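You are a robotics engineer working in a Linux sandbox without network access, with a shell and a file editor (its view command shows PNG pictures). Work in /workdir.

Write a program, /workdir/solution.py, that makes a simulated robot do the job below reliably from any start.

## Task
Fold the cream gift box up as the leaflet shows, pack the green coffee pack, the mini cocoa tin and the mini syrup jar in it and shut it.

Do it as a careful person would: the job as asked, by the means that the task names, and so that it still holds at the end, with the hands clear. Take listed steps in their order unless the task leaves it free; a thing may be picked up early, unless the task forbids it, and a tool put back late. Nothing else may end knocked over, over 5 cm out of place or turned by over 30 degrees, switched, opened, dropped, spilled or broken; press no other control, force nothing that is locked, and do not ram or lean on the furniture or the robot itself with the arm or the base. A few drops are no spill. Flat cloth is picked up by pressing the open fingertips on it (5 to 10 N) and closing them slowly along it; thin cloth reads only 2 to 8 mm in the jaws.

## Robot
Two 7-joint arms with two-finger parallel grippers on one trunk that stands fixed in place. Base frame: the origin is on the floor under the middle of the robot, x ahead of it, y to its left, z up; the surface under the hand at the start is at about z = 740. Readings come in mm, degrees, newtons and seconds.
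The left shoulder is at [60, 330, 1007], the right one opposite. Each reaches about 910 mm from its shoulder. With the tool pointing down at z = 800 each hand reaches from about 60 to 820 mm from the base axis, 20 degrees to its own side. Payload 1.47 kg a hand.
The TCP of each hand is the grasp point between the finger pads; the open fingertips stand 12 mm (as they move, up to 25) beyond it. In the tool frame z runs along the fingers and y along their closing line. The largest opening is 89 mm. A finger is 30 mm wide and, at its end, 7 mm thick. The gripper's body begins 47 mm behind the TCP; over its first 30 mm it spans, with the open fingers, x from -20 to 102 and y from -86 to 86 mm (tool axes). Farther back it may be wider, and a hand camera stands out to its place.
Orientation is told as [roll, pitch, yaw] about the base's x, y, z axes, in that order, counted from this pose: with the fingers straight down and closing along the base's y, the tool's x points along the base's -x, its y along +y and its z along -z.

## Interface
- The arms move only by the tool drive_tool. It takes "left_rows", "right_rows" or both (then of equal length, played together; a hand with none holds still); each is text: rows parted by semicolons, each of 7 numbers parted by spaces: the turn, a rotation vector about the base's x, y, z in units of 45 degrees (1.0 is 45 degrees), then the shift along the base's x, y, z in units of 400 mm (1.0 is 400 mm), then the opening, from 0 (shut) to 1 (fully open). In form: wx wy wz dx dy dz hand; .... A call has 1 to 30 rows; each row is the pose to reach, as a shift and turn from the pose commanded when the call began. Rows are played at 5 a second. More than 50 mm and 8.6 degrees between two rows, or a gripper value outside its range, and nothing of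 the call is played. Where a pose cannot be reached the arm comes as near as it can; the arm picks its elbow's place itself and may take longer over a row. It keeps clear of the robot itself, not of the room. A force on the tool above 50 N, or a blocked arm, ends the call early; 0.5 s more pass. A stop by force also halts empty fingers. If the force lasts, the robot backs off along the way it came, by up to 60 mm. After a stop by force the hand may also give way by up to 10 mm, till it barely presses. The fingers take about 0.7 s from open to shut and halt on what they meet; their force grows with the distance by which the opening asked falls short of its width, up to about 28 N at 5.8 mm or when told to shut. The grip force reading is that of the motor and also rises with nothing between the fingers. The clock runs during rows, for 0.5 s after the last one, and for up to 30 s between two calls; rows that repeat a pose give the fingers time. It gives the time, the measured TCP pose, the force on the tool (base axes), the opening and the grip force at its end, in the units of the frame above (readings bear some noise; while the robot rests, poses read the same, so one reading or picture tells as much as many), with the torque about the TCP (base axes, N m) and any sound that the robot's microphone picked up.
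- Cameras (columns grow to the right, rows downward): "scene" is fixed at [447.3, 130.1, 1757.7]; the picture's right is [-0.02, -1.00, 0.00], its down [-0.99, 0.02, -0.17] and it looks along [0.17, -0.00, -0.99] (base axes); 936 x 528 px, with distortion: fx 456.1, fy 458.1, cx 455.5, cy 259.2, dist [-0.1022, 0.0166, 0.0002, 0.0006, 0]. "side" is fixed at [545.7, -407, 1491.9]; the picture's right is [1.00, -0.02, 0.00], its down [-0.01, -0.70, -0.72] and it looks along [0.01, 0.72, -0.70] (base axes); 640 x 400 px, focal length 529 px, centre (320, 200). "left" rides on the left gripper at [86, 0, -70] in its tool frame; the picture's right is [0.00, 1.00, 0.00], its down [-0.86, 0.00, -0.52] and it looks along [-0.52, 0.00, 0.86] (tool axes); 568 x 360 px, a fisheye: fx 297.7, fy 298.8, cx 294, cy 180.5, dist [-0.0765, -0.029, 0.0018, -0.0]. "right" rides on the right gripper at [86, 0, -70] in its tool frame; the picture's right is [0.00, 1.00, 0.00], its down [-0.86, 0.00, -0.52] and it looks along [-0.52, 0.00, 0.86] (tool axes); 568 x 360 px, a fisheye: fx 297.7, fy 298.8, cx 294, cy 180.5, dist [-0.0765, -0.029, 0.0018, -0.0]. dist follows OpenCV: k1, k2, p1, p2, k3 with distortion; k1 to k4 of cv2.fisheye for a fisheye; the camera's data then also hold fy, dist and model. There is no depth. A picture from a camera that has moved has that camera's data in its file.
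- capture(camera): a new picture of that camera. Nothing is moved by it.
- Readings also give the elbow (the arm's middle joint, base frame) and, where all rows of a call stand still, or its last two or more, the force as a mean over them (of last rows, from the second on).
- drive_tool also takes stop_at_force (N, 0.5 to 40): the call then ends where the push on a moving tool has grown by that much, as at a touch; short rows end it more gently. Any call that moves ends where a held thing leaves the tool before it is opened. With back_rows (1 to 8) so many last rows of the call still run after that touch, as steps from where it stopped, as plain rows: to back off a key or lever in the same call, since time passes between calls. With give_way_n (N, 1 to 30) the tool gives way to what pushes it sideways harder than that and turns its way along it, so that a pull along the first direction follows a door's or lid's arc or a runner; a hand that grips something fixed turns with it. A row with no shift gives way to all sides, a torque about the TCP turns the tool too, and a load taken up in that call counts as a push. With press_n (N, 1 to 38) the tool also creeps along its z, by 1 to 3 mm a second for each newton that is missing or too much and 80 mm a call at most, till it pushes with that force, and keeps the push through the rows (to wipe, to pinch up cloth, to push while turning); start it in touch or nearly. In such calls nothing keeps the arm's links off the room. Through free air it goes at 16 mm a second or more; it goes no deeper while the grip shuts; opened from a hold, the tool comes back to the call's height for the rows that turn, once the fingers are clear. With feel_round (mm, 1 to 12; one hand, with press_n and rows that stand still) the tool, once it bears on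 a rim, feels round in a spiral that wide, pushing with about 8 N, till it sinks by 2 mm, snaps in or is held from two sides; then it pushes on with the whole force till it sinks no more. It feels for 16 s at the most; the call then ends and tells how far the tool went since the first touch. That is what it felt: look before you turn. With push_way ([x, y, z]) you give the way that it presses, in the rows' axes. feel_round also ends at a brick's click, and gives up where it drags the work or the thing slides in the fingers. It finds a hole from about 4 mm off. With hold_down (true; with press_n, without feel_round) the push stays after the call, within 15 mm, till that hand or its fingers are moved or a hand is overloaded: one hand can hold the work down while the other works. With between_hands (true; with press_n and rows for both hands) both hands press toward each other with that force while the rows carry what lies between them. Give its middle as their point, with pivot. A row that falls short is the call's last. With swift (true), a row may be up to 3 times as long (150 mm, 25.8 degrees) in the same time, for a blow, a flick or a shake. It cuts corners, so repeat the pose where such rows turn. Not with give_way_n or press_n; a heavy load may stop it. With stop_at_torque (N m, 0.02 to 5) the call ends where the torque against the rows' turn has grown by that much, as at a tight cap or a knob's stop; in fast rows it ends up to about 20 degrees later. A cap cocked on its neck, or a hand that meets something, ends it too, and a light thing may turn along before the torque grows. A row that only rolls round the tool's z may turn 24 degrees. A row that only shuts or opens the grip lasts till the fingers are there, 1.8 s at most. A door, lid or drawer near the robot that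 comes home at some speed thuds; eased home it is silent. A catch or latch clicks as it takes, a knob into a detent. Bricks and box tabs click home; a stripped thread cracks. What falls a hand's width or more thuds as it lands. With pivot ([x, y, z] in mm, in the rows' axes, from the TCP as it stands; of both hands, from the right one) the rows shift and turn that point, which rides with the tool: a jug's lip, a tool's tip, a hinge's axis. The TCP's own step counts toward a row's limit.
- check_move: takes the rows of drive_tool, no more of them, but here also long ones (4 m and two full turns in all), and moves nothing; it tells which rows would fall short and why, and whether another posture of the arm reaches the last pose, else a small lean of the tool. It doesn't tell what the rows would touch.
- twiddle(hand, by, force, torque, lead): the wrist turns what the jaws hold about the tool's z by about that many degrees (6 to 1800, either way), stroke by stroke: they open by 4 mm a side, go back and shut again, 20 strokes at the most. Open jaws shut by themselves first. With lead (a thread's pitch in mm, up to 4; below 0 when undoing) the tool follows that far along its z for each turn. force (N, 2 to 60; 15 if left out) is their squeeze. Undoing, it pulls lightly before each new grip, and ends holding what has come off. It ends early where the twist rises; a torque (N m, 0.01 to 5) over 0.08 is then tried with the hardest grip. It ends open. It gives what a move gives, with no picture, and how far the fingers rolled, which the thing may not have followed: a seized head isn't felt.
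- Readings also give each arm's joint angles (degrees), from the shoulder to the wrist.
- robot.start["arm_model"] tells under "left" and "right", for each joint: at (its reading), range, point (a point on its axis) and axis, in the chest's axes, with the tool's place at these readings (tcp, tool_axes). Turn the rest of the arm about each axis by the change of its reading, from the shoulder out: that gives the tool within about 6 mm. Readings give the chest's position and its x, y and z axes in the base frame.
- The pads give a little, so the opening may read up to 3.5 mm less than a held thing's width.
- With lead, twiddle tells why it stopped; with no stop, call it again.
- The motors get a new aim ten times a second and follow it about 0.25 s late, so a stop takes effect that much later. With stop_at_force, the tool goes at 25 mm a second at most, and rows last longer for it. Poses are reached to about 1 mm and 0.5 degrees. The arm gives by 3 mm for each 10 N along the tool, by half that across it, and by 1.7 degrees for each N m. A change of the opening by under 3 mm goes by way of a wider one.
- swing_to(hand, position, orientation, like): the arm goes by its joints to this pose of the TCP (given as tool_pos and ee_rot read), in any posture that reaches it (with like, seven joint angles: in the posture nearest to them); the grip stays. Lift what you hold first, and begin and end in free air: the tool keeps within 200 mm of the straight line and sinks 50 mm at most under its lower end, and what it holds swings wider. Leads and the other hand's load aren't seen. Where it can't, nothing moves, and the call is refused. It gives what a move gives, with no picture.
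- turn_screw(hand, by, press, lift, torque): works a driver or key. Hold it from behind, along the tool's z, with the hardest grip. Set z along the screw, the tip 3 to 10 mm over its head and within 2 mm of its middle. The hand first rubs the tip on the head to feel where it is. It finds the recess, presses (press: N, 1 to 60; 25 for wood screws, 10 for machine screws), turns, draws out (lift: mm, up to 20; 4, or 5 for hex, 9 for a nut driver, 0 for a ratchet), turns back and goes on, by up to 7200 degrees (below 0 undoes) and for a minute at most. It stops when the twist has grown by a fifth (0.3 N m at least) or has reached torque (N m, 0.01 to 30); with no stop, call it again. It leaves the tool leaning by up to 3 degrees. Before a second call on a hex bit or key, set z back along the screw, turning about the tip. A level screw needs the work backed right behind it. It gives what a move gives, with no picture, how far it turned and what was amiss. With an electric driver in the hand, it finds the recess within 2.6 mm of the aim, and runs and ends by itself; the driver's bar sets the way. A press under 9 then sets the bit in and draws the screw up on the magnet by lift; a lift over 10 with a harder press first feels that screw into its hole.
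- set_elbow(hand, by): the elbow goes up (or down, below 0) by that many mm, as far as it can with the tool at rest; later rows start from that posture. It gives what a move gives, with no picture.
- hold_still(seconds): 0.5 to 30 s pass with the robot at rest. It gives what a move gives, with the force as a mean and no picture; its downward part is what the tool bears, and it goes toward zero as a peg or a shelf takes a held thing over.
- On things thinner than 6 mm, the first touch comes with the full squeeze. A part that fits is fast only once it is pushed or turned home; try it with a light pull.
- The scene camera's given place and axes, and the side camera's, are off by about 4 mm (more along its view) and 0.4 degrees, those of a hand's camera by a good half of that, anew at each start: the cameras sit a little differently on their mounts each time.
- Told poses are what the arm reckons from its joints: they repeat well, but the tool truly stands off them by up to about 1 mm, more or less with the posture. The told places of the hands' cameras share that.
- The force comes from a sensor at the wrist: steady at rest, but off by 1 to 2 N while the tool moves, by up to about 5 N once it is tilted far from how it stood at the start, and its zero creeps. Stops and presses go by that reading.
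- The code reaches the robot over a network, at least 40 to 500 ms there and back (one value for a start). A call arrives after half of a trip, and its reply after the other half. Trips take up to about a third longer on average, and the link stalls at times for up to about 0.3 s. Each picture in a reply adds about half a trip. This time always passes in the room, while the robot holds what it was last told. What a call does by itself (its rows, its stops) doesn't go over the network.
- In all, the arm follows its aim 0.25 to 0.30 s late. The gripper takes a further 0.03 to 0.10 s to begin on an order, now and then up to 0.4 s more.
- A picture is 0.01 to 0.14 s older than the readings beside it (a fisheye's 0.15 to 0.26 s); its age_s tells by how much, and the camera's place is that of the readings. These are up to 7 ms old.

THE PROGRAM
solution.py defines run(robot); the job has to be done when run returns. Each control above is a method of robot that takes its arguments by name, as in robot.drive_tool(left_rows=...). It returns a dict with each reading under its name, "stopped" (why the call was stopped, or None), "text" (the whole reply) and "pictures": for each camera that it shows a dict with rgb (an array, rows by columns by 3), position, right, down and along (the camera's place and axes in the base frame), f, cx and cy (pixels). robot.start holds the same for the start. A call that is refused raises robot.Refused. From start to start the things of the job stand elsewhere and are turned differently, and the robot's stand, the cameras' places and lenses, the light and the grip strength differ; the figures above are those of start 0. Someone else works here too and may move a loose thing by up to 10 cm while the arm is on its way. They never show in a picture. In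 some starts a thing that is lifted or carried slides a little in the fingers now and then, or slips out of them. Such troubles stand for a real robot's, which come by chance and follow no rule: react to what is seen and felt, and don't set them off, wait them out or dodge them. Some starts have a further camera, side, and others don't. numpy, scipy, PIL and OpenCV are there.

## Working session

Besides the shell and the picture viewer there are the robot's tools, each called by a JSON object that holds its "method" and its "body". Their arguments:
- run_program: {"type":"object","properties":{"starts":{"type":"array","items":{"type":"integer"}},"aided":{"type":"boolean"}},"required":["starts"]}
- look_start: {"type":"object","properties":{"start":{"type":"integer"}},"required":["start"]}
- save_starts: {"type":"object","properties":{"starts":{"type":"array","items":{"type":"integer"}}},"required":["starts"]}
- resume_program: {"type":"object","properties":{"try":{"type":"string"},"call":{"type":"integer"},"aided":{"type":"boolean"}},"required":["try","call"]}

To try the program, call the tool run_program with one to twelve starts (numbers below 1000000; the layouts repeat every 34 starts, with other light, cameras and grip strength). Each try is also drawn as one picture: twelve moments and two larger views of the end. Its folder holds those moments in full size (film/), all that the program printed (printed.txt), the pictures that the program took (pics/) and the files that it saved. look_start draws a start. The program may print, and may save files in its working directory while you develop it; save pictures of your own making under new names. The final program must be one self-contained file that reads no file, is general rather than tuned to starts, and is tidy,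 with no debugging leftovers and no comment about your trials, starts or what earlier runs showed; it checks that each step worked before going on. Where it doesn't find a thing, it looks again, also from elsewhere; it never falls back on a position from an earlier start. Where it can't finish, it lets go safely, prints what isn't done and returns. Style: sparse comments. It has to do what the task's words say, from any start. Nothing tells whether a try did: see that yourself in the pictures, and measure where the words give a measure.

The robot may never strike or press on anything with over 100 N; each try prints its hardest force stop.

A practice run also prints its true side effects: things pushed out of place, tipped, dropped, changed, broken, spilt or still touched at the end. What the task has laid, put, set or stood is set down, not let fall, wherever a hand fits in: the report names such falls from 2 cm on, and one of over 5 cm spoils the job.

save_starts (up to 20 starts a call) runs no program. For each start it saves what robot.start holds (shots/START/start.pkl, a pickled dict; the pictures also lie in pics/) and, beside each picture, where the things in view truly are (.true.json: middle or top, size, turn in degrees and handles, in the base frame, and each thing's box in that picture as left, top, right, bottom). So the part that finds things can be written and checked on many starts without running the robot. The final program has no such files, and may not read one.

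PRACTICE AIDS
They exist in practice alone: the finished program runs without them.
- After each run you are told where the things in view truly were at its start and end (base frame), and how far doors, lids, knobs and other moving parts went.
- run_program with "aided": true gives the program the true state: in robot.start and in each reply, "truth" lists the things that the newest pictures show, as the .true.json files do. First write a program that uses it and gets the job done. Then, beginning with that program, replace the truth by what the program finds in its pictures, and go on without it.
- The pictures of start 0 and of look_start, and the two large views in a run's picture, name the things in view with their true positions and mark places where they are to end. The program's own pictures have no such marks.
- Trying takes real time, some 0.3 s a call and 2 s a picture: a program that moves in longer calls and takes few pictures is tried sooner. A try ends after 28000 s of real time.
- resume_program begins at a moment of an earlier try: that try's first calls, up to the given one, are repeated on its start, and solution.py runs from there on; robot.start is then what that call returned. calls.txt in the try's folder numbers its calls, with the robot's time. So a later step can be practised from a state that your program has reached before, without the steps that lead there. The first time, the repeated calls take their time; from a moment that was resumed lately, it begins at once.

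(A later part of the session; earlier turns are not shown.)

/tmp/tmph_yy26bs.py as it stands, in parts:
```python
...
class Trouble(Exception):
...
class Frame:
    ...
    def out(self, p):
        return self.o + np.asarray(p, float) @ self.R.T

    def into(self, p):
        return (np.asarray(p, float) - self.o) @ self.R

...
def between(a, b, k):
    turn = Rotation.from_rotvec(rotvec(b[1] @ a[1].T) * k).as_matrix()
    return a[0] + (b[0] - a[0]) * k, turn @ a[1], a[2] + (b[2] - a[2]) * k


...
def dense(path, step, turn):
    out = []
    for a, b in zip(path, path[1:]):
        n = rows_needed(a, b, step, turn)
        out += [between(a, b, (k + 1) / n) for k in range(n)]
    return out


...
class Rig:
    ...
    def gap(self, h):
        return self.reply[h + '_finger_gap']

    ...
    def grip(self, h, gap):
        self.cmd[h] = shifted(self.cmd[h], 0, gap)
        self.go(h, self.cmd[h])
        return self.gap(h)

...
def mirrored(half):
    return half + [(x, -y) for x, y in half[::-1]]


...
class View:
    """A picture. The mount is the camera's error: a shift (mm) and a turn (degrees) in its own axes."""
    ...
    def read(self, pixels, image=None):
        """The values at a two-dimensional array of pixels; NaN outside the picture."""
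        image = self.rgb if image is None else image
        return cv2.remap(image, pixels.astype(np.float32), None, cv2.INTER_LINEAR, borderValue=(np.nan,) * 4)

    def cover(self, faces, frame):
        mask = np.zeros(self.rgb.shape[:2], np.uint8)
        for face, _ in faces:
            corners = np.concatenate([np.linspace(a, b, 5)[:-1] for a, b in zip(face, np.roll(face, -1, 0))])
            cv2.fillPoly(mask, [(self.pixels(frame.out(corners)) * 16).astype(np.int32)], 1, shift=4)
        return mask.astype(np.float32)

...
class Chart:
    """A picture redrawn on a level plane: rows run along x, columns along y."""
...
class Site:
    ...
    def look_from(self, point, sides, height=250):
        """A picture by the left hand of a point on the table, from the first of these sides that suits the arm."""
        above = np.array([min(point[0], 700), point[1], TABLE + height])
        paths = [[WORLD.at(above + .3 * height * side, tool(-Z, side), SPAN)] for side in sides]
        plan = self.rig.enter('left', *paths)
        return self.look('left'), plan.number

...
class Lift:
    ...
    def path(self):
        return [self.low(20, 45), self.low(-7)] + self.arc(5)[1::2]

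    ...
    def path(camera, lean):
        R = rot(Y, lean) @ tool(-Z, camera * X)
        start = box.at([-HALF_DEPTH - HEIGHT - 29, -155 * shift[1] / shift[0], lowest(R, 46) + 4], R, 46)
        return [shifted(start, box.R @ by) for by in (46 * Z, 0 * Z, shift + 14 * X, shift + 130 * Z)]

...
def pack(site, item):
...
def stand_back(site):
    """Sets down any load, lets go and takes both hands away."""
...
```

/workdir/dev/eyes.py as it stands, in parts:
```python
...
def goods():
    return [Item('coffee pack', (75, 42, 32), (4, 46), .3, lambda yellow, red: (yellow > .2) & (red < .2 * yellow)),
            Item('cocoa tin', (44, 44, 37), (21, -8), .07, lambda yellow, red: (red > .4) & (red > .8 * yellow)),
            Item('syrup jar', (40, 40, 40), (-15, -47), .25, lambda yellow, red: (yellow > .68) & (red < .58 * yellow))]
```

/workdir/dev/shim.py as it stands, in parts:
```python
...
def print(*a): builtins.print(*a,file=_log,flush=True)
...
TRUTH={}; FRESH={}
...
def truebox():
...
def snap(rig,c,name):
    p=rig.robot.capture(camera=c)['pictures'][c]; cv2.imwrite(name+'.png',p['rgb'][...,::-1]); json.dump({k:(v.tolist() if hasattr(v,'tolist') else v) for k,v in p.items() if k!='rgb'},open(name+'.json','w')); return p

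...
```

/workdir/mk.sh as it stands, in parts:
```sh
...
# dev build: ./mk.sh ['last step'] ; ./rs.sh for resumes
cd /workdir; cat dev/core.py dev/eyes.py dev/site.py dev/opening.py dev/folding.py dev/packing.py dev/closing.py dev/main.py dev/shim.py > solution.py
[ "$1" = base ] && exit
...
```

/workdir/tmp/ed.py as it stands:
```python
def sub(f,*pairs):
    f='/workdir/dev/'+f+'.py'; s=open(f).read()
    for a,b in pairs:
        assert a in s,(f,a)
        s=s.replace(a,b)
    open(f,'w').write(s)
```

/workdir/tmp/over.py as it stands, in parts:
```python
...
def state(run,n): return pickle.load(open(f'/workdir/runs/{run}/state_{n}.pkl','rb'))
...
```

```bash
cd /workdir; cat dev/folding.py
```

```text
def stand_off(R, normal):
    """How far the shut fingers stand out from their tip's middle along a direction."""
    return max(normal @ R @ p for x in (-1, 1) for y in (-1, 1) for p in ([15 * x, 6 * y, 0], [8 * x, 13 * y, -10]))


def hold_front(site, h):
    """Sees to it that this hand holds the front wall upright, and gives its pose."""
    rig = site.rig
    if not rig.holder('front wall'):
        bring_home(site)
    if rig.holder('front wall') != h:
        box, side = site.box, SIDE[h]
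        astride = front_grip(box, 60 * side, side, 24, lean=7)
        rig.enter(h, [backed(astride, 70), astride], later=[tipped(box, astride, 32), leaned(box, astride, 58), astride])
        rig.go(h, astride, step=25, touch=15)
        rig.take(h, 'front wall', 1.2, 5)
        rig.release(OTHER[h], 24, 90)
    return rig.cmd[h]


def raise_back(site):
    """Creases the back wall's hinge by tipping the base up, then bends that wall well past upright."""
    grip = hold_front(site, 'right')
    rig, box = site.rig, site.box

    def push(angle, r, below=0):
        return box.at([HALF_DEPTH + r * cos(angle), 40, r * sin(angle) - below], rot(X, -35) @ tool(-Z, X), 0, tip(0, -15))

    def pushes(*steps):
        return [push(*step) for step in steps]

    pin = pin_path(box, 73, 50, rot(Y, 22) @ rot(X, -28) @ tool(-Z, X))
    rig.perform('left', ('left', pin, 25, lambda: rig.press('left', 30)),
                ('right', [tipped(box, grip, a) for a in (*range(10, 91, 10), 80, 70, 60, 50, 40)], 18, lambda: note(rig, 'tipped', 'right')),
                ('left', [pin[-1], shifted(pin[-1], 6 * Z)], 8),
                ('left', [backed(pin[-1], 65), push(50, 240)], 40),
                ('right', [tipped(box, grip, a) for a in (30, 20, 10, 0)], 18),
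                ('left', pushes((38, 220), (35, 208, 20), *[(a, 196, 22) for a in (40, 50, 60, 70)]), 20),
                ('right', [leaned(box, grip, 70)], 20),
                ('left', pushes((80, 196, 22), (90, 196, 30)), 20),
                ('right', [leaned(box, grip, 45)], 20),
                ('left', pushes((98, 150), (105, 115), (115, 110)), 20),
                ('left', pushes((125, 110), (135, 110), (143, 110), (148, 110)), 8, lambda: note(rig, 'pushed', 'left')),
                ('left', pushes((130, 110), (115, 110), (100, 110), (85, 110), (80, 150), (75, 196), (75, 230)), 20),
                ('right', [grip], 20))
    site.loose.add('lid')
    site.confirm('back', 68, 52)
    shift = home_of(site).o - box.o
    if np.linalg.norm(shift) > 25:
        rig.park('left')
        rig.move('right', shift, step=15)
        site.place(Frame(box.o + shift, box.R))


def ear_sweep(box, side, end, wall_angle):
    """The shut fingertips push an ear of the front (end -1) or back (end 1) wall round its hinge."""
    hinge = np.array([end * HALF_DEPTH, side * EAR_HINGE, CARD / 2])
    up = np.array([end * cos(wall_angle), 0, sin(wall_angle)])
    inward = np.array([-end * sin(wall_angle), 0, cos(wall_angle)])
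    path = []
    for a in (*range(-20, 141, 20), 155):
        along, normal = cos(a) * side * Y + sin(a) * inward, cos(a) * inward - sin(a) * side * Y
        toward = np.interp(a, [60, 140], [0, 20]) * (end > 0)
        R = leaning(side, rot(Z, .7 * side * toward) @ (-side * Y), 45, toward)
        u, v, w = hinge + 20 * up + 30 * along - (stand_off(R, normal) + CARD / 2) * normal
        path.append(box.at([u, v, max(w, lowest(R, 0) + 4)], R, 0))
    return path


def fold_side(site, side):
    """Turns both ears of one side in, then tips the base to get under the side wall and raises that."""
    h, other = HAND[side], HAND[-side]
    grip = hold_front(site, other)
    site.locate()
    rig, box = site.rig, site.box

    def at(u, v, w, lean=45, point=None):
        return box.at([u, side * v, w], leaning(side, -side * Y, lean), 0, point)

    def under(v, w, lean=45):
        return at(-22, v, w, lean, tip(0, 15))

    rear, front = ear_sweep(box, side, 1, site.angles['back']), ear_sweep(box, side, -1, 90)
    rise = [under(HALF_WIDTH + r * cos(a), r * sin(a), lean)
            for a, r, lean in ((22, 97, 45), (34, 96, 45), (47, 96, 42), (60, 97, 36), (74, 97, 30), (88, 97, 25))]
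    rig.perform(h, (h, [at(95, 175, 65), *rear], 14, lambda: note(rig, 'rear', h)),
                (h, [*rear[-2:3:-1], at(0, 160, 40), at(-75, 160, 40)], 25),
                (h, front, 14, lambda: note(rig, 'front', h)),
                (h, [*front[-2:3:-1], at(-25, 170, 45), under(220, 55), under(218, 26)], 25),
                (other, [tipped(box, grip, 16), tipped(box, grip, 32)], 18),
                (h, [under(190, 26)], 15),
                (other, [leaned(box, grip, 58)], 10),
                (h, rise, 14, lambda: note(rig, 'risen', h)),
                (h, [*rise[-2:1:-1], under(185, 70, 40), under(185, 110, 35)], 25),
                (other, [grip], 20))
    site.shape({h + ' front ear': 83, h + ' back ear': 76})
    site.confirm(h + ' wall', 36, 18)


def draw_down(site, h, floor, rest, forward=0.):
    """Moves a pinch down, free of sideways load, until the fingertips are this low or the push is high."""
    rig, R = site.rig, site.box.R
    for _ in range(14):
        f = R.T @ (rig.force(h) - rest)
        if rig.point(h, tip(0))[2] < TABLE + floor or f[2] > 41:
            break
        rig.move(h, R @ [f[0] / 5 - forward, np.clip(f[1] / 2, -2, 2), -5 if f[2] < 22 else -2.5], step=3)
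    rig.bear(h, 5, rest)


def take_ears(site):
    """The right hand pinches both ears of its side and draws the back one down, which sets its wall upright."""
    hold_front(site, 'left')
    rig = site.rig

    def at(u, w, gap, v=EAR_HINGE):
        return site.box.at([u, -v, w], leaning(-1, -X, 0, 9), gap)

    for attempt in range(3):
        site.locate()
        rig.enter('right', [at(7, 80, 30, 96), at(7, 26, 30), at(0, 0, 0)])
        rig.go('right', at(7, 27, 30, 96), step=20, touch=15)
        rest = rig.force('right')
        rig.go('right', at(7, 27, 10), step=4)
        rig.take('right', 'pair of ears', 1.5, 6.5)
        draw_down(site, 'right', max(8, 28 - .75 * (90 - site.angles['back'])), rest, 1)
        note(rig, 'ears', 'right')
        front, ears = (site.box.into(rig.point(h, tip(0))) for h in HANDS)
        site.place(site.box.sub([front[0] + HALF_DEPTH, ears[1] + EAR_HINGE, 0]))
        if site.gauge('back', 86) > 80:
            rig.release('left', 24, 90)
            return site.confirm('front', 90, 80)
        rig.release('right', 30, 70)
        site.gauge('back', 68)
        site.gauge('left wall', 30)
    raise Trouble('the back wall could not be drawn upright')


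def roll_over(site, side):
    """Stands a side wall up, rolls its inner wall over the ears and presses the tabs into their slots."""
    rig, box, h = site.rig, site.box, HAND[side]

    def at(v, w, gap, lean=0, point=None, u=-4, yaw=0):
        return box.at([u, side * v, w], leaning(side, rot(Z, side * yaw) @ -X, lean, 8), gap, point)

    def heel(v, w, lean, yaw):
        return at(v, w, 0, lean, tip(0, 15 * sin(yaw), -side * 14 * cos(yaw)) - 10 * Z, -12, yaw)

    def inner(v, w, lean, gap, u=-12, yaw=0):
        return at(v, w, gap, lean, tip(gap, 0, -side * (gap / 2 + 3)), u, yaw)

    def approach(yaw):
        if h + ' rim' in site.angles:
            return [heel(150, 28, 20, yaw), heel(125, 45, 15, .6 * yaw), inner(100, 62, 8, 20), inner(80, 60, 0, 36)]
        rise = [heel(HALF_WIDTH + r * cos(a), r * sin(a), lean, yaw * min(1, 1.4 - a / 100)) for a, r, lean in
                ((14, 130, 20), (18, 102, 24), (30, 98, 30), (45, 96, 34), (60, 96, 32), (75, 96, 28), (88, 96, 25))]
        return rise + [inner(90 - r * sin(a) + 5 * cos(a), 54 + r * cos(a), lean, gap, yaw=yaw * max(60 - a, 0) / 140)
                       for a, r, lean, gap in ((20, 38, 20, 10), (40, 35, 15, 20), (60, 31, 10, 28), (80, 28, 5, 36))]

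    down = [inner(63, 54, 0, 36), *[inner(63, w, 0, 36, -4) for w in (42, 30, 18)]]
    clicks = rig.clicks
    for attempt in range(3):
        path = rig.enter(h, *[approach(yaw) + down for yaw in (70, 0, 90)], later=[at(89, 100, 0)]).path
        rig.go(h, *path[:-8], step=14)
        rig.go(h, *path[-8:], step=8)
        note(rig, 'down', h)
        site.shape({h + ' ' + part: angle for part, angle in LOCKED.items()})
        rest = rig.force(h)
        rig.go(h, *[at(EAR_HINGE - .25 * (gap - 10), 18, gap) for gap in (28, 28, 20, 20, 14, 14, 10, 10)], step=4)
        if rig.grip(h, 6.3) < 11.5:
            note(rig, 'squeezed', h)
            draw_down(site, h, 13, rest)
        note(rig, 'drawn', h)
        rig.grip(h, 16)
        rig.go(h, at(89, 16, 30), at(89, 66, 30), step=15)
        rig.grip(h, 0)
        note(rig, 'let go', h)
        rest = rig.force(h)
        rig.go(h, at(89, 60, 0), step=10)
        if rig.feel(h, -Z, 3, 8, 2):
            rig.bear(h, 20 if rig.clicks > clicks else 28, rest)
        note(rig, 'rim at %.1f' % (rig.point(h, tip(0))[2] - TABLE), h)
        rig.go(h, at(89, 64, 0), at(89, 100, 0), step=15)
        if rig.clicks > clicks:
            return site.locked.add(h)
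    raise Trouble('the tabs of the %s wall did not click home' % h)


def hold_side(site, side):
    rig, h = site.rig, HAND[side]
    site.locate()
    astride = site.box.at([-12, side * EAR_HINGE, 38], leaning(side, -X, 0, 16), 28)
    rig.enter(h, [backed(astride, 50), astride])
    rig.go(h, astride, step=25, touch=15)
    rig.take(h, 'side wall', 8, 11.5)
    rig.move(h, -3 * Z)


def lock_left(site):
    if 'left' not in site.locked:
        take_ears(site)
        roll_over(site, 1)


def lock_right(site):
    rig = site.rig
    if 'right' not in site.locked:
        hold_side(site, 1)
        if rig.holder('pair of ears'):
            rig.release('right', 30, 90)
        site.loose.discard('front')
        site.shape({'front': 84, 'back': 85})
        site.locate()
        roll_over(site, -1)
        rig.release('left', 28, 70)
    rig.park('right')
```

```bash
cd /workdir; cat dev/opening.py
```

```text
def lowest(R, gap):
    """How far the lowest fingertip corner lies below the tip's middle."""
    return -min((R @ [x, y, 0])[2] for x in (-15, 15) for y in (-gap / 2 - 6, gap / 2 + 6))


def leaning(side, camera, lean, toward=0.):
    """The hand leaning out to one side of the box, and toward its front."""
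    return rot(Y, -toward) @ rot(X, -side * lean) @ tool(-Z, camera)


def pin_path(box, x, y, R):
    pin = box.at([x, y, CARD + 4 + lowest(R, 0)], R, 0)
    return [backed(pin, 60), pin]


class Lift:
    """Gets the fingers' narrow sides under the edge of the front wall, which lies flat, and raises it.

    One finger drags the edge up by friction; the other stays low and then takes it over."""
    GAP = 26

    def __init__(self, box, y, camera, lean):
        self.edge, self.camera, self.lean, self.level = box.sub([-HALF_DEPTH - HEIGHT, y, 0]), camera, lean, 0.

    def pose(self, finger, x, z=0., lean=0., yaw=0., roll=0.):
        R = rot(Y, -lean) @ rot(Z, yaw) @ rot(X, roll) @ tool(-Z, self.camera * X)
        y = finger * (self.GAP / 2 + 3)
        corner = tip(self.GAP, 15 * self.camera, -y * self.camera)
        floor = lowest(R, self.GAP) + (R @ (corner - tip(self.GAP)))[2]
        return self.edge.at([x, y, self.level + max(z, floor)], R, self.GAP, corner)

    def low(self, x, z=0.):
        return self.pose(1, x, z, yaw=-4, roll=-.7)

    def swap(self, x):
        return [self.pose(1, x + .5 * k / 3, yaw=-4, roll=7.5 * k / 3) for k in (1, 2, 3)] + [
            self.pose(1, x + .5, roll=7.5), self.pose(-1, x + .5, yaw=6, roll=7.5)]

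    def arc(self, x):
        path = []
        for a in (7, 10, 14, 19, 25, 32, 40, 50, 60, 70, 80):
            lean = np.interp(a, [4, 25, 60, 90], [0, self.lean, self.lean, 10])
            under, fade = np.interp(a, [10, 30, 60], [3, 5, 12]), max(0, 1 - a / 40)
            path.append(self.pose(-1, x * (.4 + .6 * fade) + HEIGHT * (1 - cos(a)) + under * sin(lean),
                                  HEIGHT * sin(a) - under * cos(lean), lean, 6 * fade, 7.5 * fade))
        over = [self.pose(-1, HEIGHT + 2 - 38 * cos(a), 38 * sin(a), 10) for a in (95, 110, 123, 110, 90, 70, 50)]
        return path + over + [self.pose(-1, 5, 42, 12), self.pose(-1, 0, 75, 5)]

    def path(self):
        return [self.low(20, 45), self.low(-7)] + self.arc(5)[1::2]

    def sound(self, rig, h):
        """Takes the table's level from the top of the card, since the edge may overhang the table."""
        rig.go(h, self.low(20, 45), self.low(20, CARD + 3), step=25)
        start = rig.cmd[h][0][2]
        touch = rig.feel(h, -Z, 1.5, 7, .8)
        if touch is None:
            raise Trouble('the front wall was not felt')
        self.level = 3 - start + rig.cmd[h][0][2] + touch / 3 + .4
        note(rig, 'level %.1f' % self.level, h)

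    def run(self, rig, h, push):
        rig.go(h, self.low(20, 8), self.low(-7, 8), self.low(-7, 3), self.low(-7), step=12)
        rest = rig.force(h)
        for x in np.arange(-1, 20, 1.5):
            rig.go(h, self.low(x), step=2.5)
            f = self.edge.R.T @ (rig.force(h) - rest)
            if -f[0] - .4 * max(f[2], 0) > push:
                note(rig, 'edge at %.1f' % x, h)
                rig.go(h, *self.swap(x), turn=3)
                rig.go(h, *self.arc(x + .5), step=9, turn=5)
                return True
        rig.go(h, self.low(x, 45))
        return False


def plan_lift(site):
    """Which hand lifts the front wall and how, and how the other pins the base meanwhile."""
    rig, box, best = site.rig, site.box, None
    hands = sorted(HANDS, key=lambda h: -SIDE[h] * (-box.R[1, 0] - .3))
    for h, lean, camera in itertools.product(hands, (25, 14), (-1, 1)):
        away = box.R.T @ (SIDE[OTHER[h]] * Y - .4 * X)
        y = -36 if away[1] > 0 else 36
        lift = Lift(box, y, camera, lean)
        if site.clearance(lift.edge.out([[-20, -12, 0], [-20, 12, 0]])).min() < 22:
            lift = Lift(box, -y, camera, lean)
        plan = rig.choose(h, [lift.path()])
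        if plan.least < (best[0] if best else 0):
            continue
        ways = sorted((-90, -60, -30, 0, 30, 60, 90), key=lambda a: -(rot(Z, a) @ X) @ away)
        pins = [pin_path(box, 10, 10 * sin(a), rot(Z, a) @ rot(Y, 35) @ tool(-Z, side)) for a in ways[:4] for side in (X, -Y, Y)]
        pin = rig.choose(OTHER[h], pins, plan)
        least = min(plan.least, pin.least) - (lean < 25) * 8
        if not best or least > best[0]:
            best = least, h, lift, plan, pin.path
        if least > 18:
            break
    return best if best and best[0] > 4 else None


def draw_nearer(site):
    """Pushes a blank whose front wall faces away, and is out of reach, toward the robot by that wall's edge."""
    rig, box, outline = site.rig, site.box, site.outline()

    def free(shift):
        return site.clearance(box.out(outline + shift)).min() > 10 and box.out(shift + 55 * X)[0] > site.edges[0] + 60

    shifts = [shift for a in (0, -16, 16) for shift in itertools.takewhile(free, np.outer(range(30, 161, 10), rot(Z, a) @ X))]
    if not shifts:
        raise Trouble('neither hand can get at the front wall')
    shift = min(shifts, key=lambda shift: box.out(shift)[0] + abs(shift[1]))

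    def path(camera, lean):
        R = rot(Y, lean) @ tool(-Z, camera * X)
        start = box.at([-HALF_DEPTH - HEIGHT - 29, -155 * shift[1] / shift[0], lowest(R, 46) + 4], R, 46)
        return [shifted(start, box.R @ by) for by in (46 * Z, 0 * Z, shift + 14 * X, shift + 130 * Z)]

    options = [(h, rig.choose(h, [path(camera, lean) for lean in (10, 20) for camera in (1, -1)])) for h in HANDS]
    h, plan = max(options, key=lambda option: option[1].score)
    rig.go(h, rig.follow(h, plan).path[1], step=25)
    touch = rig.feel(h, -Z, 1.5, 9, .8)
    if touch is None:
        raise Trouble('the table was not felt')
    rig.move(h, Z * (touch / 3 + .3))
    rig.move(h, box.R @ (shift + 14 * X), step=10)
    rig.move(h, box.R @ [-10, 0, 60])
    site.place(box.sub(shift))
    rig.park(h)


def raise_front(site):
    rig = site.rig
    site.loose.add('front')
    site.shape({})
    for attempt in range(6):
        choice = plan_lift(site)
        if not choice:
            draw_nearer(site)
            site.locate(HANDS)
            continue
        _, h, lift, plan, pin = choice
        other = OTHER[h]
        rig.follow(h, plan)
        rig.enter(other, pin, beside=plan)
        done, box = False, site.box
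        if site.locate() < 15:
            rig.go(other, pin[-1], step=25)
            rig.press(other, 30)
            if site.locate() < 15:
                lift.edge = site.box.sub(box.into(lift.edge.o))
                lift.sound(rig, h)
                done = lift.run(rig, h, 7) or lift.run(rig, h, 5)
                note(rig, 'lifted', h)
            rig.go(other, pin[-1], shifted(pin[-1], 10 * Z), step=6)
            rig.go(other, pin[0])
        rig.park(other, h)
        site.locate(HANDS)
        if done:
            return site.confirm('front', 54, 30)
    raise Trouble('the front wall could not be raised')


SLOPES = 60, 75, 90


def home_of(site):
    """Where the box is folded: square to the robot, in easy reach of both hands and with room round it."""
    front, right, _ = site.edges
    spots = [Frame.flat(front + x, right + y, 0) for x in range(55, 280, 10) for y in (105, 120, 135)]
    reach = np.r_[site.outline(), [[u, 235, 0] for u in (-75, -20, 35, 95)], [[170, v, 0] for v in (-90, 0, 90, 150)]]
    return max(spots, key=lambda spot: 4 * min(site.clearance(spot.out(reach)).min(), 25)
               - .5 * abs(spot.o[1] - 60) - abs(spot.o[0] - 470))


def route(site, goal, turn):
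    """Frames along which the blank slides clear of other things to a goal, and the least clearance on the way."""
    start, cell, turns = site.box, 14., max(1, round(abs(turn) / 5))
    front, right, _ = site.edges
    outline = site.outline()
    outlines = [outline @ rot(Z, goal.yaw - turn * k / turns).T for k in range(turns + 1)]
    scale = np.array([cell, cell, 2.5 * abs(turn) / turns])

    @functools.cache
    def room(node):
        middle = goal.o + [cell * node[0], cell * node[1], 0]
        return min(site.clearance(middle + outlines[node[2]]).min(), middle[0] - front - 20, middle[1] - right - 20)

    first = (*np.round((start.o - goal.o)[:2] / cell).astype(int), turns)
    heap, came = [(0, 0, first, None)], {}
    while (0, 0, 0) not in came:
        _, cost, node, before = heapq.heappop(heap)
        if node in came:
            continue
        came[node] = before
        for step in itertools.product((-1, 0, 1), (-1, 0, 1), (0, -1)):
            to = tuple(a + b for a, b in zip(node, step))
            if to not in came and to[2] >= 0:
                total = cost + np.linalg.norm(scale * step) + .15 * np.clip(25 - room(to), 0, 40) ** 2
                heapq.heappush(heap, (total + 1.3 * np.linalg.norm(scale * to), total, to, node))
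    nodes = [(0, 0, 0)]
    while came[nodes[-1]]:
        nodes.append(came[nodes[-1]])
    smooth = ndimage.uniform_filter1d(np.array(nodes[::-1], float), 3, axis=0)[2:-1:2]
    frames = [Frame.flat(*goal.o[:2] + cell * node[:2], goal.yaw - turn * node[2] / turns) for node in smooth]
    return frames + [goal], min(map(room, nodes[:max(len(nodes) - 3, 1)]))


def front_grip(box, y, camera, gap=0., lean=0.):
    """Fingers astride the front wall where it stands upright."""
    R = leaning(camera, camera * Y, lean)
    return box.at([-HALF_DEPTH, y, CARD / 2 + 13 + lowest(R, 0)], R, gap)


def front_catch(box, y, camera, rest, slope):
    """Fingers at a slope close on the front wall. They follow its edge, which would jam on a pad."""
    R = rot(Y, slope - 90) @ tool(-Z, camera * Y)

    def astride(wall, play):
        across = 38 * np.tan(np.radians(slope - wall))
        gap = abs(across) + CARD + play
        u, v, w = [-HALF_DEPTH - HEIGHT * cos(wall), y, CARD / 2 + HEIGHT * sin(wall)] + rot(Y, slope - 90) @ [across / 2, 0, -38]
        return box.at([u, v, max(w, 6 + lowest(R, gap) - 4 * cos(slope))], R, gap)

    return [backed(astride(rest, 18), 65), astride(rest, 18), *[astride(wall, 6) for wall in np.linspace(rest, slope, 4)]]


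def leaned(box, grip, angle):
    """The hand that holds the front wall, with that wall at an angle."""
    return turned(grip, box.out([-HALF_DEPTH, 0, CARD / 2]), box.R @ Y, angle - 90)


def tipped(box, grip, angle):
    """The hand that holds the front wall, with the base raised about its back edge."""
    return shifted(grip, box.R @ [1 - cos(angle), 0, sin(angle)] * 2 * HALF_DEPTH)


def plan_carry(site, home):
    """A hand, its grip and the frames through which it takes the blank: all the way home if it can."""
    rig, box = site.rig, site.box
    turn = wrap(home.yaw - box.yaw)
    routes = [route(site, home, t) for t in [turn] + [turn - 360 * np.sign(turn)] * int(abs(turn) > 140)]
    routes.sort(key=lambda found: -min(found[1], 15))
    options = []
    for part in (1, .6, .3):
        for (frames, room), (h, y, camera) in itertools.product(routes, (
                ('right', -60, -1), ('right', 60, 1), ('left', 60, 1), ('left', -60, -1), ('right', -60, 1), ('left', 60, -1))):
            frames = frames[:max(1, round(part * len(frames)))]
            path = [front_grip(frame, y, camera) for frame in [box] + frames]
            last = (h, y, camera) == ('right', -60, -1) and frames[-1] is home
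            if last:
                grip = path[-1]
                path += [*[tipped(home, grip, a) for a in (45, 90, 45)], grip, leaned(home, grip, 45), grip]
            elif len(routes[0][0]) < 3:
                continue
            plan = rig.choose(h, [front_catch(box, y, camera, site.angles['front'], slope) + path for slope in SLOPES], enough=15)
            options.append((min(plan.least, 15) + min(room, 10) + 10 * part + 3 * last, h, y, camera, frames, plan, last))
            if plan.least > 15 and room > 5:
                return options[-1][1:]
    return max(options, key=lambda option: option[0])[1:]


def bring_home(site):
    """Takes the box by its front wall to where it is folded. The right hand ends holding that wall upright."""
    rig = site.rig
    for attempt in range(8):
        site.locate(HANDS)
        site.confirm('front', 54, 30)
        site.spot_items(site.look('scene'))
        h, y, camera, frames, plan, last = plan_carry(site, home_of(site))
        rig.follow(h, plan)
        if site.locate() > 8:
            continue
        catch = front_catch(site.box, y, camera, site.angles['front'], SLOPES[plan.number])
        rig.go(h, catch[1], step=25, touch=15)
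        rig.go(h, *catch[2:], step=8, turn=5)
        rig.take(h, 'front wall', 1.2, 5)
        rig.go(h, *[front_grip(frame, y, camera) for frame in [site.box] + frames], step=15, turn=5)
        rig.bear(h, 2)
        site.place(frames[-1])
        site.shape({'front': 90})
        if last:
            site.look_from(site.box.out([60, 150, 0]), [X, rot(Z, 45) @ X, Y, -Y], 200)
            if site.locate() < 20:
                return
        rig.held.pop(h)
        rig.go(h, *front_catch(site.box, y, camera, 54, 90)[::-1], step=8)
        rig.park(h)
    raise Trouble('the box could not be brought to a place for folding')
```

```bash
cd /workdir; cat rs.sh mk.sh mon.sh; python3 - <<'E'
import sys,re; sys.path.insert(0,'tmp')
from ed import sub
sub('eyes',("(75, 42, 32), (4, 46)","(75, 42, 32), (4, -46)"),("(44, 44, 37), (21, -8)","(44, 44, 37), (21, 8)"),("(40, 40, 40), (-15, -47)","(40, 40, 40), (-15, 47)"))
open('dev/shim.py','a').write('''
DROPS={}
_play2=Rig.play
def _dplay(rig,paths,step=45.,turn=8.,touch=None):
    what=rig.held.get('left',[None])[0]
    if DROPS.get(what) and list(paths)==['left']:
        B=truebox(); rows=dense([rig.cmd['left']]+list(paths['left']),step,turn); ys=[B.into(r[0])[1] for r in [rig.cmd['left']]+rows]; y=DROPS[what][0]
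        if ys[0]>y>=ys[-1]:
            DROPS[what].pop(0); k=next(i for i,v in enumerate(ys[1:]) if v<=y); at=between(([rig.cmd['left']]+rows)[k],rows[k],(ys[k]-y)/(ys[k]-ys[k+1]))
            _play2(rig,{'left':rows[:k]+[at]},step,turn); g=rig.gap('left'); held=rig.held.pop('left'); rig.grip('left',g+8); rig.grip('left',0); print('DROPPED',what,y)
            raise Trouble('the %s slipped out of the fingers' % what)
    return _play2(rig,paths,step,turn,touch)
Rig.play=_dplay
''')
E
ls runs/072_start350/*.pkl runs/072_start330/*.pkl runs/072_start339/*.pkl | tr '\n' ' '; grep "== pack the coffee" runs/072_start3*/log.txt | cut -c1-70
```

```text
#!/bin/bash
# ./rs.sh RUNDIR CALL ['last step' | -]   ('-': body of test(site,rig) from stdin)
cd /workdir; ./mk.sh base
echo "STATE='$(base64 -w0 runs/$1/state_$2.pkl)'" >> solution.py
if [ "$3" = - ]; then cat > tmp/run.txt; cat tmp/run.txt >> solution.py; cat >> solution.py <<'Q'
def run(robot):
    site,_=load_state(robot,STATE); test(site,site.rig)
Q
else [ -n "$3" ] && echo "LAST='$3'" >> solution.py
cat >> solution.py <<'Q'
def run(robot):
    global FIRST
    site,FIRST=load_state(robot,STATE)
    try: work(site)
    except Done: pass
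Q
fi; python3 -m py_compile solution.py
#!/bin/bash
# dev build: ./mk.sh ['last step'] ; ./rs.sh for resumes
cd /workdir; cat dev/core.py dev/eyes.py dev/site.py dev/opening.py dev/folding.py dev/packing.py dev/closing.py dev/main.py dev/shim.py > solution.py
[ "$1" = base ] && exit
[ -n "$1" ] && echo "LAST='$1'" >> solution.py
cat >> solution.py <<'Q'
def run(robot):
    try: work(Site(Rig(Spy(robot))))
    except Done: pass
Q
python3 -m py_compile solution.py
#!/bin/bash
# ./mon.sh RUNDIR name... : montage of pics/NAME.png into tmp/a.png
cd /workdir/runs/$1; shift; python3 - "$@" <<'P'
import cv2,sys,numpy as np,os
ims=[]
for n in sys.argv[1:]:
    f=[k for k in (n+'.png','pics/'+n+'.png','film/'+n+'.png') if os.path.exists(k)]
    if not f: continue
    i=cv2.imread(f[0])
    if i.shape[0]==360: i=i[::-1,::-1]
    if i.shape[0]==528: i=i[100:400,230:710]
    i=cv2.resize(i,(512,320)).copy(); cv2.putText(i,n,(5,20),0,.7,(0,255,255),2); ims.append(i)
c=2 if len(ims)<=4 else 3
while len(ims)%c: ims.append(ims[0]*0)
cv2.imwrite('/workdir/tmp/a.png',np.vstack([np.hstack(ims[k:k+c]) for k in range(0,len(ims),c)]))
P
runs/072_start330/state_0.pkl runs/072_start330/state_101.pkl runs/072_start330/state_118.pkl runs/072_start330/state_12.pkl runs/072_start330/state_142.pkl runs/072_start330/state_190.pkl runs/072_start330/state_227.pkl runs/072_start330/state_252.pkl runs/072_start330/state_274.pkl runs/072_start330/state_299.pkl runs/072_start330/state_315.pkl runs/072_start330/state_334.pkl runs/072_start330/state_358.pkl runs/072_start330/state_55.pkl runs/072_start339/state_0.pkl runs/072_start339/state_10.pkl runs/072_start339/state_112.pkl runs/072_start339/state_129.pkl runs/072_start339/state_153.pkl runs/072_start339/state_198.pkl runs/072_start339/state_233.pkl runs/072_start339/state_260.pkl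 runs/072_start339/state_284.pkl runs/072_start339/state_309.pkl runs/072_start339/state_323.pkl runs/072_start339/state_342.pkl runs/072_start339/state_364.pkl runs/072_start339/state_52.pkl runs/072_start350/state_0.pkl runs/072_start350/state_10.pkl runs/072_start350/state_110.pkl runs/072_start350/state_134.pkl runs/072_start350/state_183.pkl runs/072_start350/state_221.pkl runs/072_start350/state_273.pkl runs/072_start350/state_296.pkl runs/072_start350/state_321.pkl runs/072_start350/state_337.pkl runs/072_start350/state_358.pkl runs/072_start350/state_380.pkl runs/072_start350/state_51.pkl runs/072_start350/state_93.pkl runs/072_start310/log.txt:== pack the coffee pack c244 t411 F=85 B=85 
runs/072_start324/log.txt:== pack the coffee pack c215 t360 F=84 B=84 
runs/072_start325/log.txt:== pack the coffee pack c236 t397 F=85 B=85 
runs/072_start329/log.txt:== pack the coffee pack c217 t412 F=85 B=85 
runs/072_start329/log.txt:== pack the coffee pack c256 t475 F~85 B~85 
runs/072_start330/log.txt:== pack the coffee pack c227 t380 F=84 B=84 
runs/072_start331/log.txt:== pack the coffee pack c217 t390 F=84 B=84 
runs/072_start333/log.txt:== pack the coffee pack c216 t447 F=84 B=86 
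runs/072_start334/log.txt:== pack the coffee pack c218 t406 F=84 B=84 
runs/072_start334/log.txt:== pack the coffee pack c227 t424 F=84 B~84 
runs/072_start336/log.txt:== pack the coffee pack c218 t398 F=84 B=85 
runs/072_start339/log.txt:== pack the coffee pack c233 t375 F=84 B=85 
runs/072_start342/log.txt:== pack the coffee pack c259 t426 F=84 B=84 
runs/072_start350/log.txt:== pack the coffee pack c221 t372 F=85 B=85 
```

```bash
cd /workdir; ./rs.sh 072_start350 221 - <<'E'
def test(site,rig):
    DROPS.update({'coffee pack':[84],'cocoa tin':[100],'syrup jar':[84]})
    for k,item in enumerate(site.items):
        try: pack(site,item)
        except Trouble as e: print(e)
        item.packed=True; stand_back(site); snap(rig,'scene','s%d'%k)
        site.look_from(site.box.out([0,50,0]),[-X],220); snap(rig,'left','l%d'%k)
        for t in TRUTH.values():
            if 'tilt' in t: print('  ',t['name'],truebox().into(t['centre']),t['yaw'],t['tilt'])
E
```

```text
(no output)
```

{"method": "resume_program", "body": {"try": "072_start350", "call": 221, "aided": true}}

```text
start 350: the program ran to its end; ended at 496 s after 82 calls; force stops 0; side effects: gift coffee on the floor; gift coffee was dropped, not set down; gift cocoa was dropped, not set down; gift syrup was dropped, not set down; green coffee pack was let fall 95 cm into its place; mini cocoa tin was let fall 6 cm into its place; picture: runs/073_start350/film.png
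truly, at the start (base frame, mm): cream gift box middle [538.0, 111.0, 741.0], turned -101.0 degrees; green coffee pack middle [530.0, 480.0, 756.0], turned -97.0 degrees; cream gift box inside top [541.0, 110.0, 743.0], turned -101.0 degrees; mini cocoa tin middle [764.0, 465.0, 758.0], turned -54.0 degrees; mini syrup jar middle [472.0, 405.0, 760.0], turned 15.0 degrees; cream gift box right front ear middle [441.0, 16.0, 741.0], turned to -0.0 degrees (shut 90.0, open 0.0); cream gift box right outer wall middle [514.0, -6.0, 741.0], turned to -0.0 degrees (shut 90.0, open 0.0); cream gift box front wall middle [462.0, 126.0, 741.0], turned to 0.0 degrees (shut 90.0, open 0.0); cream gift box right wall top middle [508.0, -34.0, 741.0], turned to -0.0 degrees (shut 90.0, open 0.0); cream gift box right inner wall middle [503.0, -61.0, 741.0], turned to 0.0 degrees (shut 90.0, open 0.0); cream gift box right back ear middle [589.0, -14.0, 741.0], turned to 0.0 degrees (shut 90.0, open 0.0); cream gift box back wall middle [613.0, 96.0, 741.0], turned to -0.0 degrees (shut 90.0, open 0.0); cream gift box left front ear middle [486.0, 236.0, 741.0], turned to -0.0 degrees (shut 90.0, open 0.0); cream gift box left outer wall middle [561.0, 228.0, 741.0], turned to -0.0 degrees (shut 90.0, open 0.0); cream gift box right lid wing middle [668.0, -18.0, 741.0], turned to 0.0 degrees (shut 90.0, open 0.0); cream gift box lid middle [687.0, 81.0, 741.0], turned to -0.0 degrees (shut 90.0, open 0.0)
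truly, at the end (base frame, mm): cream gift box middle [466.0, 17.0, 741.0], turned -91.0 degrees; green coffee pack middle [311.0, 324.0, 16.0], turned 179.0 degrees; cream gift box inside top [470.0, 17.0, 743.0], turned -91.0 degrees; mini cocoa tin middle [472.0, 131.0, 762.0], turned 179.0 degrees; mini syrup jar middle [452.0, 77.0, 763.0], turned -1.0 degrees; cream gift box tuck flap middle [534.0, 16.0, 913.0], turned to -0.4 degrees (shut 90.0, open 0.0); cream gift box left lid wing middle [528.0, 117.0, 843.0], turned to 0.7 degrees (shut 90.0, open 0.0); cream gift box lid middle [527.0, 16.0, 842.0], turned to 0.0 degrees (shut 90.0, open 0.0); cream gift box left wall top middle [467.0, 107.0, 792.0], turned to 91.0 degrees (shut 90.0, open 0.0); cream gift box left front ear middle [435.0, 107.0, 768.0], turned to 89.4 degrees (shut 90.0, open 0.0); cream gift box front wall middle [412.0, 18.0, 767.0], turned to 84.1 degrees (shut 90.0, open 0.0); cream gift box left inner wall middle [467.0, 103.0, 768.0], turned to 88.2 degrees (shut 90.0, open 0.0); cream gift box left outer wall middle [467.0, 110.0, 767.0], turned to 89.4 degrees (shut 90.0, open 0.0); cream gift box left back ear middle [498.0, 107.0, 768.0], turned to 89.4 degrees (shut 90.0, open 0.0); cream gift box right lid wing middle [526.0, -84.0, 843.0], turned to 0.1 degrees (shut 90.0, open 0.0); cream gift box right wall top middle [465.0, -73.0, 792.0], turned to 91.2 degrees (shut 90.0, open 0.0)
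truly, parts that move: cream gift box right front ear turns from 90 (shut) to 0 (open) degrees: -0 at the start, -0 to 153.6 on the way, 89.4 at the end; cream gift box right outer wall turns from 90 (shut) to 0 (open) degrees: -0 at the start, -0 to 90.5 on the way, 89.4 at the end; cream gift box front wall turns from 90 (shut) to 0 (open) degrees: 0 at the start, 0 to 91.3 on the way, 84.1 at the end; cream gift box right wall top turns from 90 (shut) to 0 (open) degrees: -0 at the start, -0 to 93.5 on the way, 91.2 at the end; cream gift box right inner wall turns from 90 (shut) to 0 (open) degrees: 0 at the start, 0 to 103.1 on the way, 88 at the end; cream gift box right back ear turns from 90 (shut) to 0 (open) degrees: 0 at the start, -0.8 to 149.8 on the way, 89.4 at the end; cream gift box back wall turns from 90 (shut) to 0 (open) degrees: -0 at the start, -0 to 139.7 on the way, 84.5 at the end; cream gift box left front ear turns from 90 (shut) to 0 (open) degrees: -0 at the start, -0 to 151.1 on the way, 89.4 at the end
```

```bash
cd /workdir; sed 's/F[=~].*box/box/' runs/073_start350/log.txt | cut -c1-150; ./mon.sh 073_start350 s0 s1 s2 l0 l1 l2
```

```text
spot coffee pack [530.5 480.8] 172 0.53 c222 t373 box[466, 17, 741] -1 t0
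plan 2 least 18 L c222 t373 F[0.1 0.  1. ] gap27.6/0.0 box[466, 17, 741] -1 t0
spot coffee pack [529.1 481. ] 174 0.46 c224 t378 box[466, 17, 741] -1 t0
take coffee pack L c227 t384 F[0.8 0.5 0.8] gap73.5/28.0 box[466, 17, 741] -1 t0
down at -2.0 L c241 t399 F[-1.8  0.6  5.2] gap73.5/28.5 box[466, 17, 741] -1 t0
plan 0 least 62 swing L c244 t402 F[0.1 0.4 0.6] gap81.5/0.0 box[466, 17, 741] -1 t0
   swing left [-62. -51.  52. 134.  38.  85. 153.] [-60. -50.  51. 134.  37.  84. 154.] 408.9
spot coffee pack [470.4 274.6] 170 0.78 c248 t410 box[466, 17, 741] -1 t0
plan 2 least 58 swing L c248 t410 F[-0.2  0.6  0.5] gap88.7/0.2 box[466, 17, 741] -1 t0
   swing left [-12.   2.  20. 105.  -1.  88.  -1.] [-16.   3.  24. 105.  -1.  89.  -1.] 416.1
spot coffee pack [471.8 275.9] 170 0.43 c252 t417 box[466, 17, 741] -1 t0
take coffee pack L c255 t423 F[0.7 0.6 0.1] gap41.2/27.5 box[466, 17, 741] -1 t0
locate [465.   16.9] -1.0 share 0.43/0.48 c258 t425 box[466, 17, 741] -1 t0
DROPPED coffee pack 84
the coffee pack slipped out of the fingers
plan 0 least 53 L c262 t434 F[0.  0.7 0.3] gap41.6/27.5 box[466, 17, 741] -1 t0
   ! call 263  {'heard': 'thud'}
plan 0 least 80 L c264 t437 F[-0.8  0.3  0.8] gap40.5/0.1 box[466, 17, 741] -1 t0
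   cream gift box [0.4 0.  1. ] -91.0 0
   green coffee pack [-159.6  304.5 -724. ] 179.0 0
   mini cocoa tin [291.1 452.8  18. ] -54.0 0
   mini syrup jar [  0.1 388.1  20. ] 15.0 0
   gift box leaflet [419.4 125.8 133. ] -82.0 0
spot cocoa tin [765.3 464. ] 14 1.00 c268 t440 box[466, 17, 741] -1 t0
plan 0 least 30 L c268 t440 F[0.1 0.4 0.7] gap88.3/0.1 box[466, 17, 741] -1 t0
spot cocoa tin [764.4 465.1] -9 1.00 c270 t445 box[466, 17, 741] -1 t0
take cocoa tin L c273 t451 F[0.  0.  0.7] gap44.1/27.4 box[466, 17, 741] -1 t0
locate [465.3  17. ] -1.1 share 0.40/0.37 c276 t455 box[466, 17, 741] -1 t0
DROPPED cocoa tin 100
the cocoa tin slipped out of the fingers
plan 0 least 74 L c280 t462 F[-0.3  0.1  0.9] gap0.0/20.2 box[466, 17, 741] -1 t0
plan 0 least 65 L c282 t466 F[-0.3  0.4  1.2] gap40.1/0.0 box[466, 17, 741] -1 t0
   cream gift box [0.3 0.3 1. ] -91.0 0
   green coffee pack [-158.7  305.2 -724. ] 179.0 0
   mini cocoa tin [  4.8 114.4  22. ] 179.0 90
   mini syrup jar [  1.2 388.3  20. ] 15.0 0
   gift box leaflet [420.7 124.8 133. ] -82.0 0
spot syrup jar [473.3 404.7] 13 0.89 c286 t469 box[466, 17, 741] -1 t0
plan 0 least 45 L c286 t469 F[0.  0.3 0.5] gap88.7/0.1 box[466, 17, 741] -1 t0
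spot syrup jar [471.1 404.7] 6 0.57 c288 t473 box[466, 17, 741] -1 t0
take syrup jar L c291 t479 F[0.  0.1 1.4] gap39.5/27.7 box[466, 17, 741] -1 t0
locate [465.2  16.8] -1.2 share 0.53/0.54 c294 t481 box[466, 17, 741] -1 t0
DROPPED syrup jar 84
the syrup jar slipped out of the fingers
plan 0 least 61 L c298 t488 F[-0.2  0.   1.3] gap0.0/22.2 box[466, 17, 741] -1 t0
plan 0 least 65 L c300 t492 F[0.  0.4 0.6] gap39.5/0.0 box[466, 17, 741] -1 t0
   cream gift box [0.3 0.3 1. ] -91.0 0
   green coffee pack [-158.7  305.2 -724. ] 179.0 0
   mini cocoa tin [  4.8 114.4  22. ] 179.0 90
   mini syrup jar [-14.5  60.1  23. ] -1.0 90
   gift box leaflet [420.7 124.8 133. ] -82.0 0
```

View /workdir/tmp/a.png

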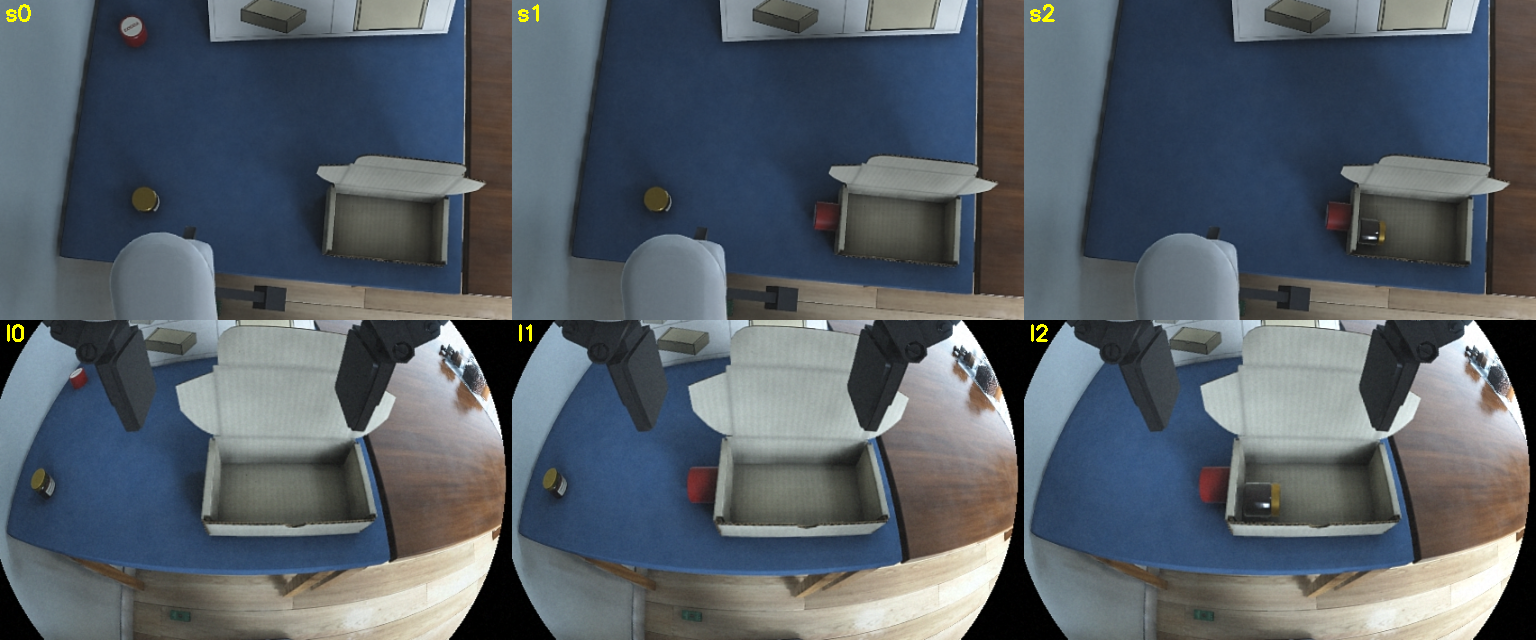

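```bash
cd /workdir; cat > tmp/inbox.py <<'E'
import sys; sys.path.insert(0,'/workdir/tmp')
from over import *
def load(run,name,st):
    d=json.load(open(f'/workdir/runs/{run}/{name}.json')); d['rgb']=cv2.imread(f'/workdir/runs/{run}/{name}.png')[...,::-1].copy(); return S.View(d,np.array(st['mounts']['left']))
rows=[]
cases=[('073_start350','l2',state('072_start350',221))]
import os,re
for r in ('072_start330','072_start333','072_start339','072_start324','068_start105','065_start133','072_start331'):
    log=open(f'/workdir/runs/{r}/log.txt').read(); n=int(re.findall(r'gauge right wing .*? c(\d+)',log)[0]); s=int(re.findall(r'== fold the left wing c(\d+)',log)[0])
    f=[k for k in sorted(os.listdir(f'/workdir/runs/{r}/pics')) if k.endswith('left.png') and int(k[:3])<=n][-1]
    cases.append((r,'pics/'+f[:-4],state(r,s)))
for run,name,st in cases:
    v=load(run,name,st); box=S.Frame(st['box'][0],np.array(st['box'][1])); c=S.Chart(v)
    hole=[(np.array(S.mirrored([(-50,84),(50,84)]))@np.eye(2,3)+[0,0,54],True)]
    m=v.read(c.pixels,v.cover(hole,box))>.5
    level=np.log(c.rgb.mean(-1)+6); f=np.dstack([c.yellow,c.red,level]); d=f-np.median(f[m],0)
    print(run,np.median(f[m],0)*100)
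    r0,c0=np.argwhere(m).mean(0).astype(int); sl=np.s_[r0-30:r0+30,c0-42:c0+42]
    g=lambda a:np.dstack([np.clip(np.nan_to_num(a[sl]),0,1)*255]*3)
    odd=(np.hypot(d[...,0],d[...,1])>.2)|(d[...,2]<-.8)
    rows.append(np.vstack([np.nan_to_num(c.rgb[sl])[...,::-1],g(.5+d[...,0]),g(.5+d[...,1]),g(.5+d[...,2]/3),g(odd*m)]))
cv2.imwrite('/workdir/tmp/a.png',cv2.resize(np.hstack(rows).astype(np.uint8),None,fx=2.5,fy=2.5))
E
python3 tmp/inbox.py
```

```text
073_start350 [ 55.   31.2 454.9]
072_start330 [ 50.8  31.8 445.7]
072_start333 [ 40.6  30.5 195.1]
072_start339 [ 48.3  29.7 440.4]
072_start324 [ 49.2  30.2 430.7]
068_start105 [ 45.8  27.1 405.7]
065_start133 [ 50.6  30.9 443.1]
072_start331 [ 39.2  27.7 191.9]
```

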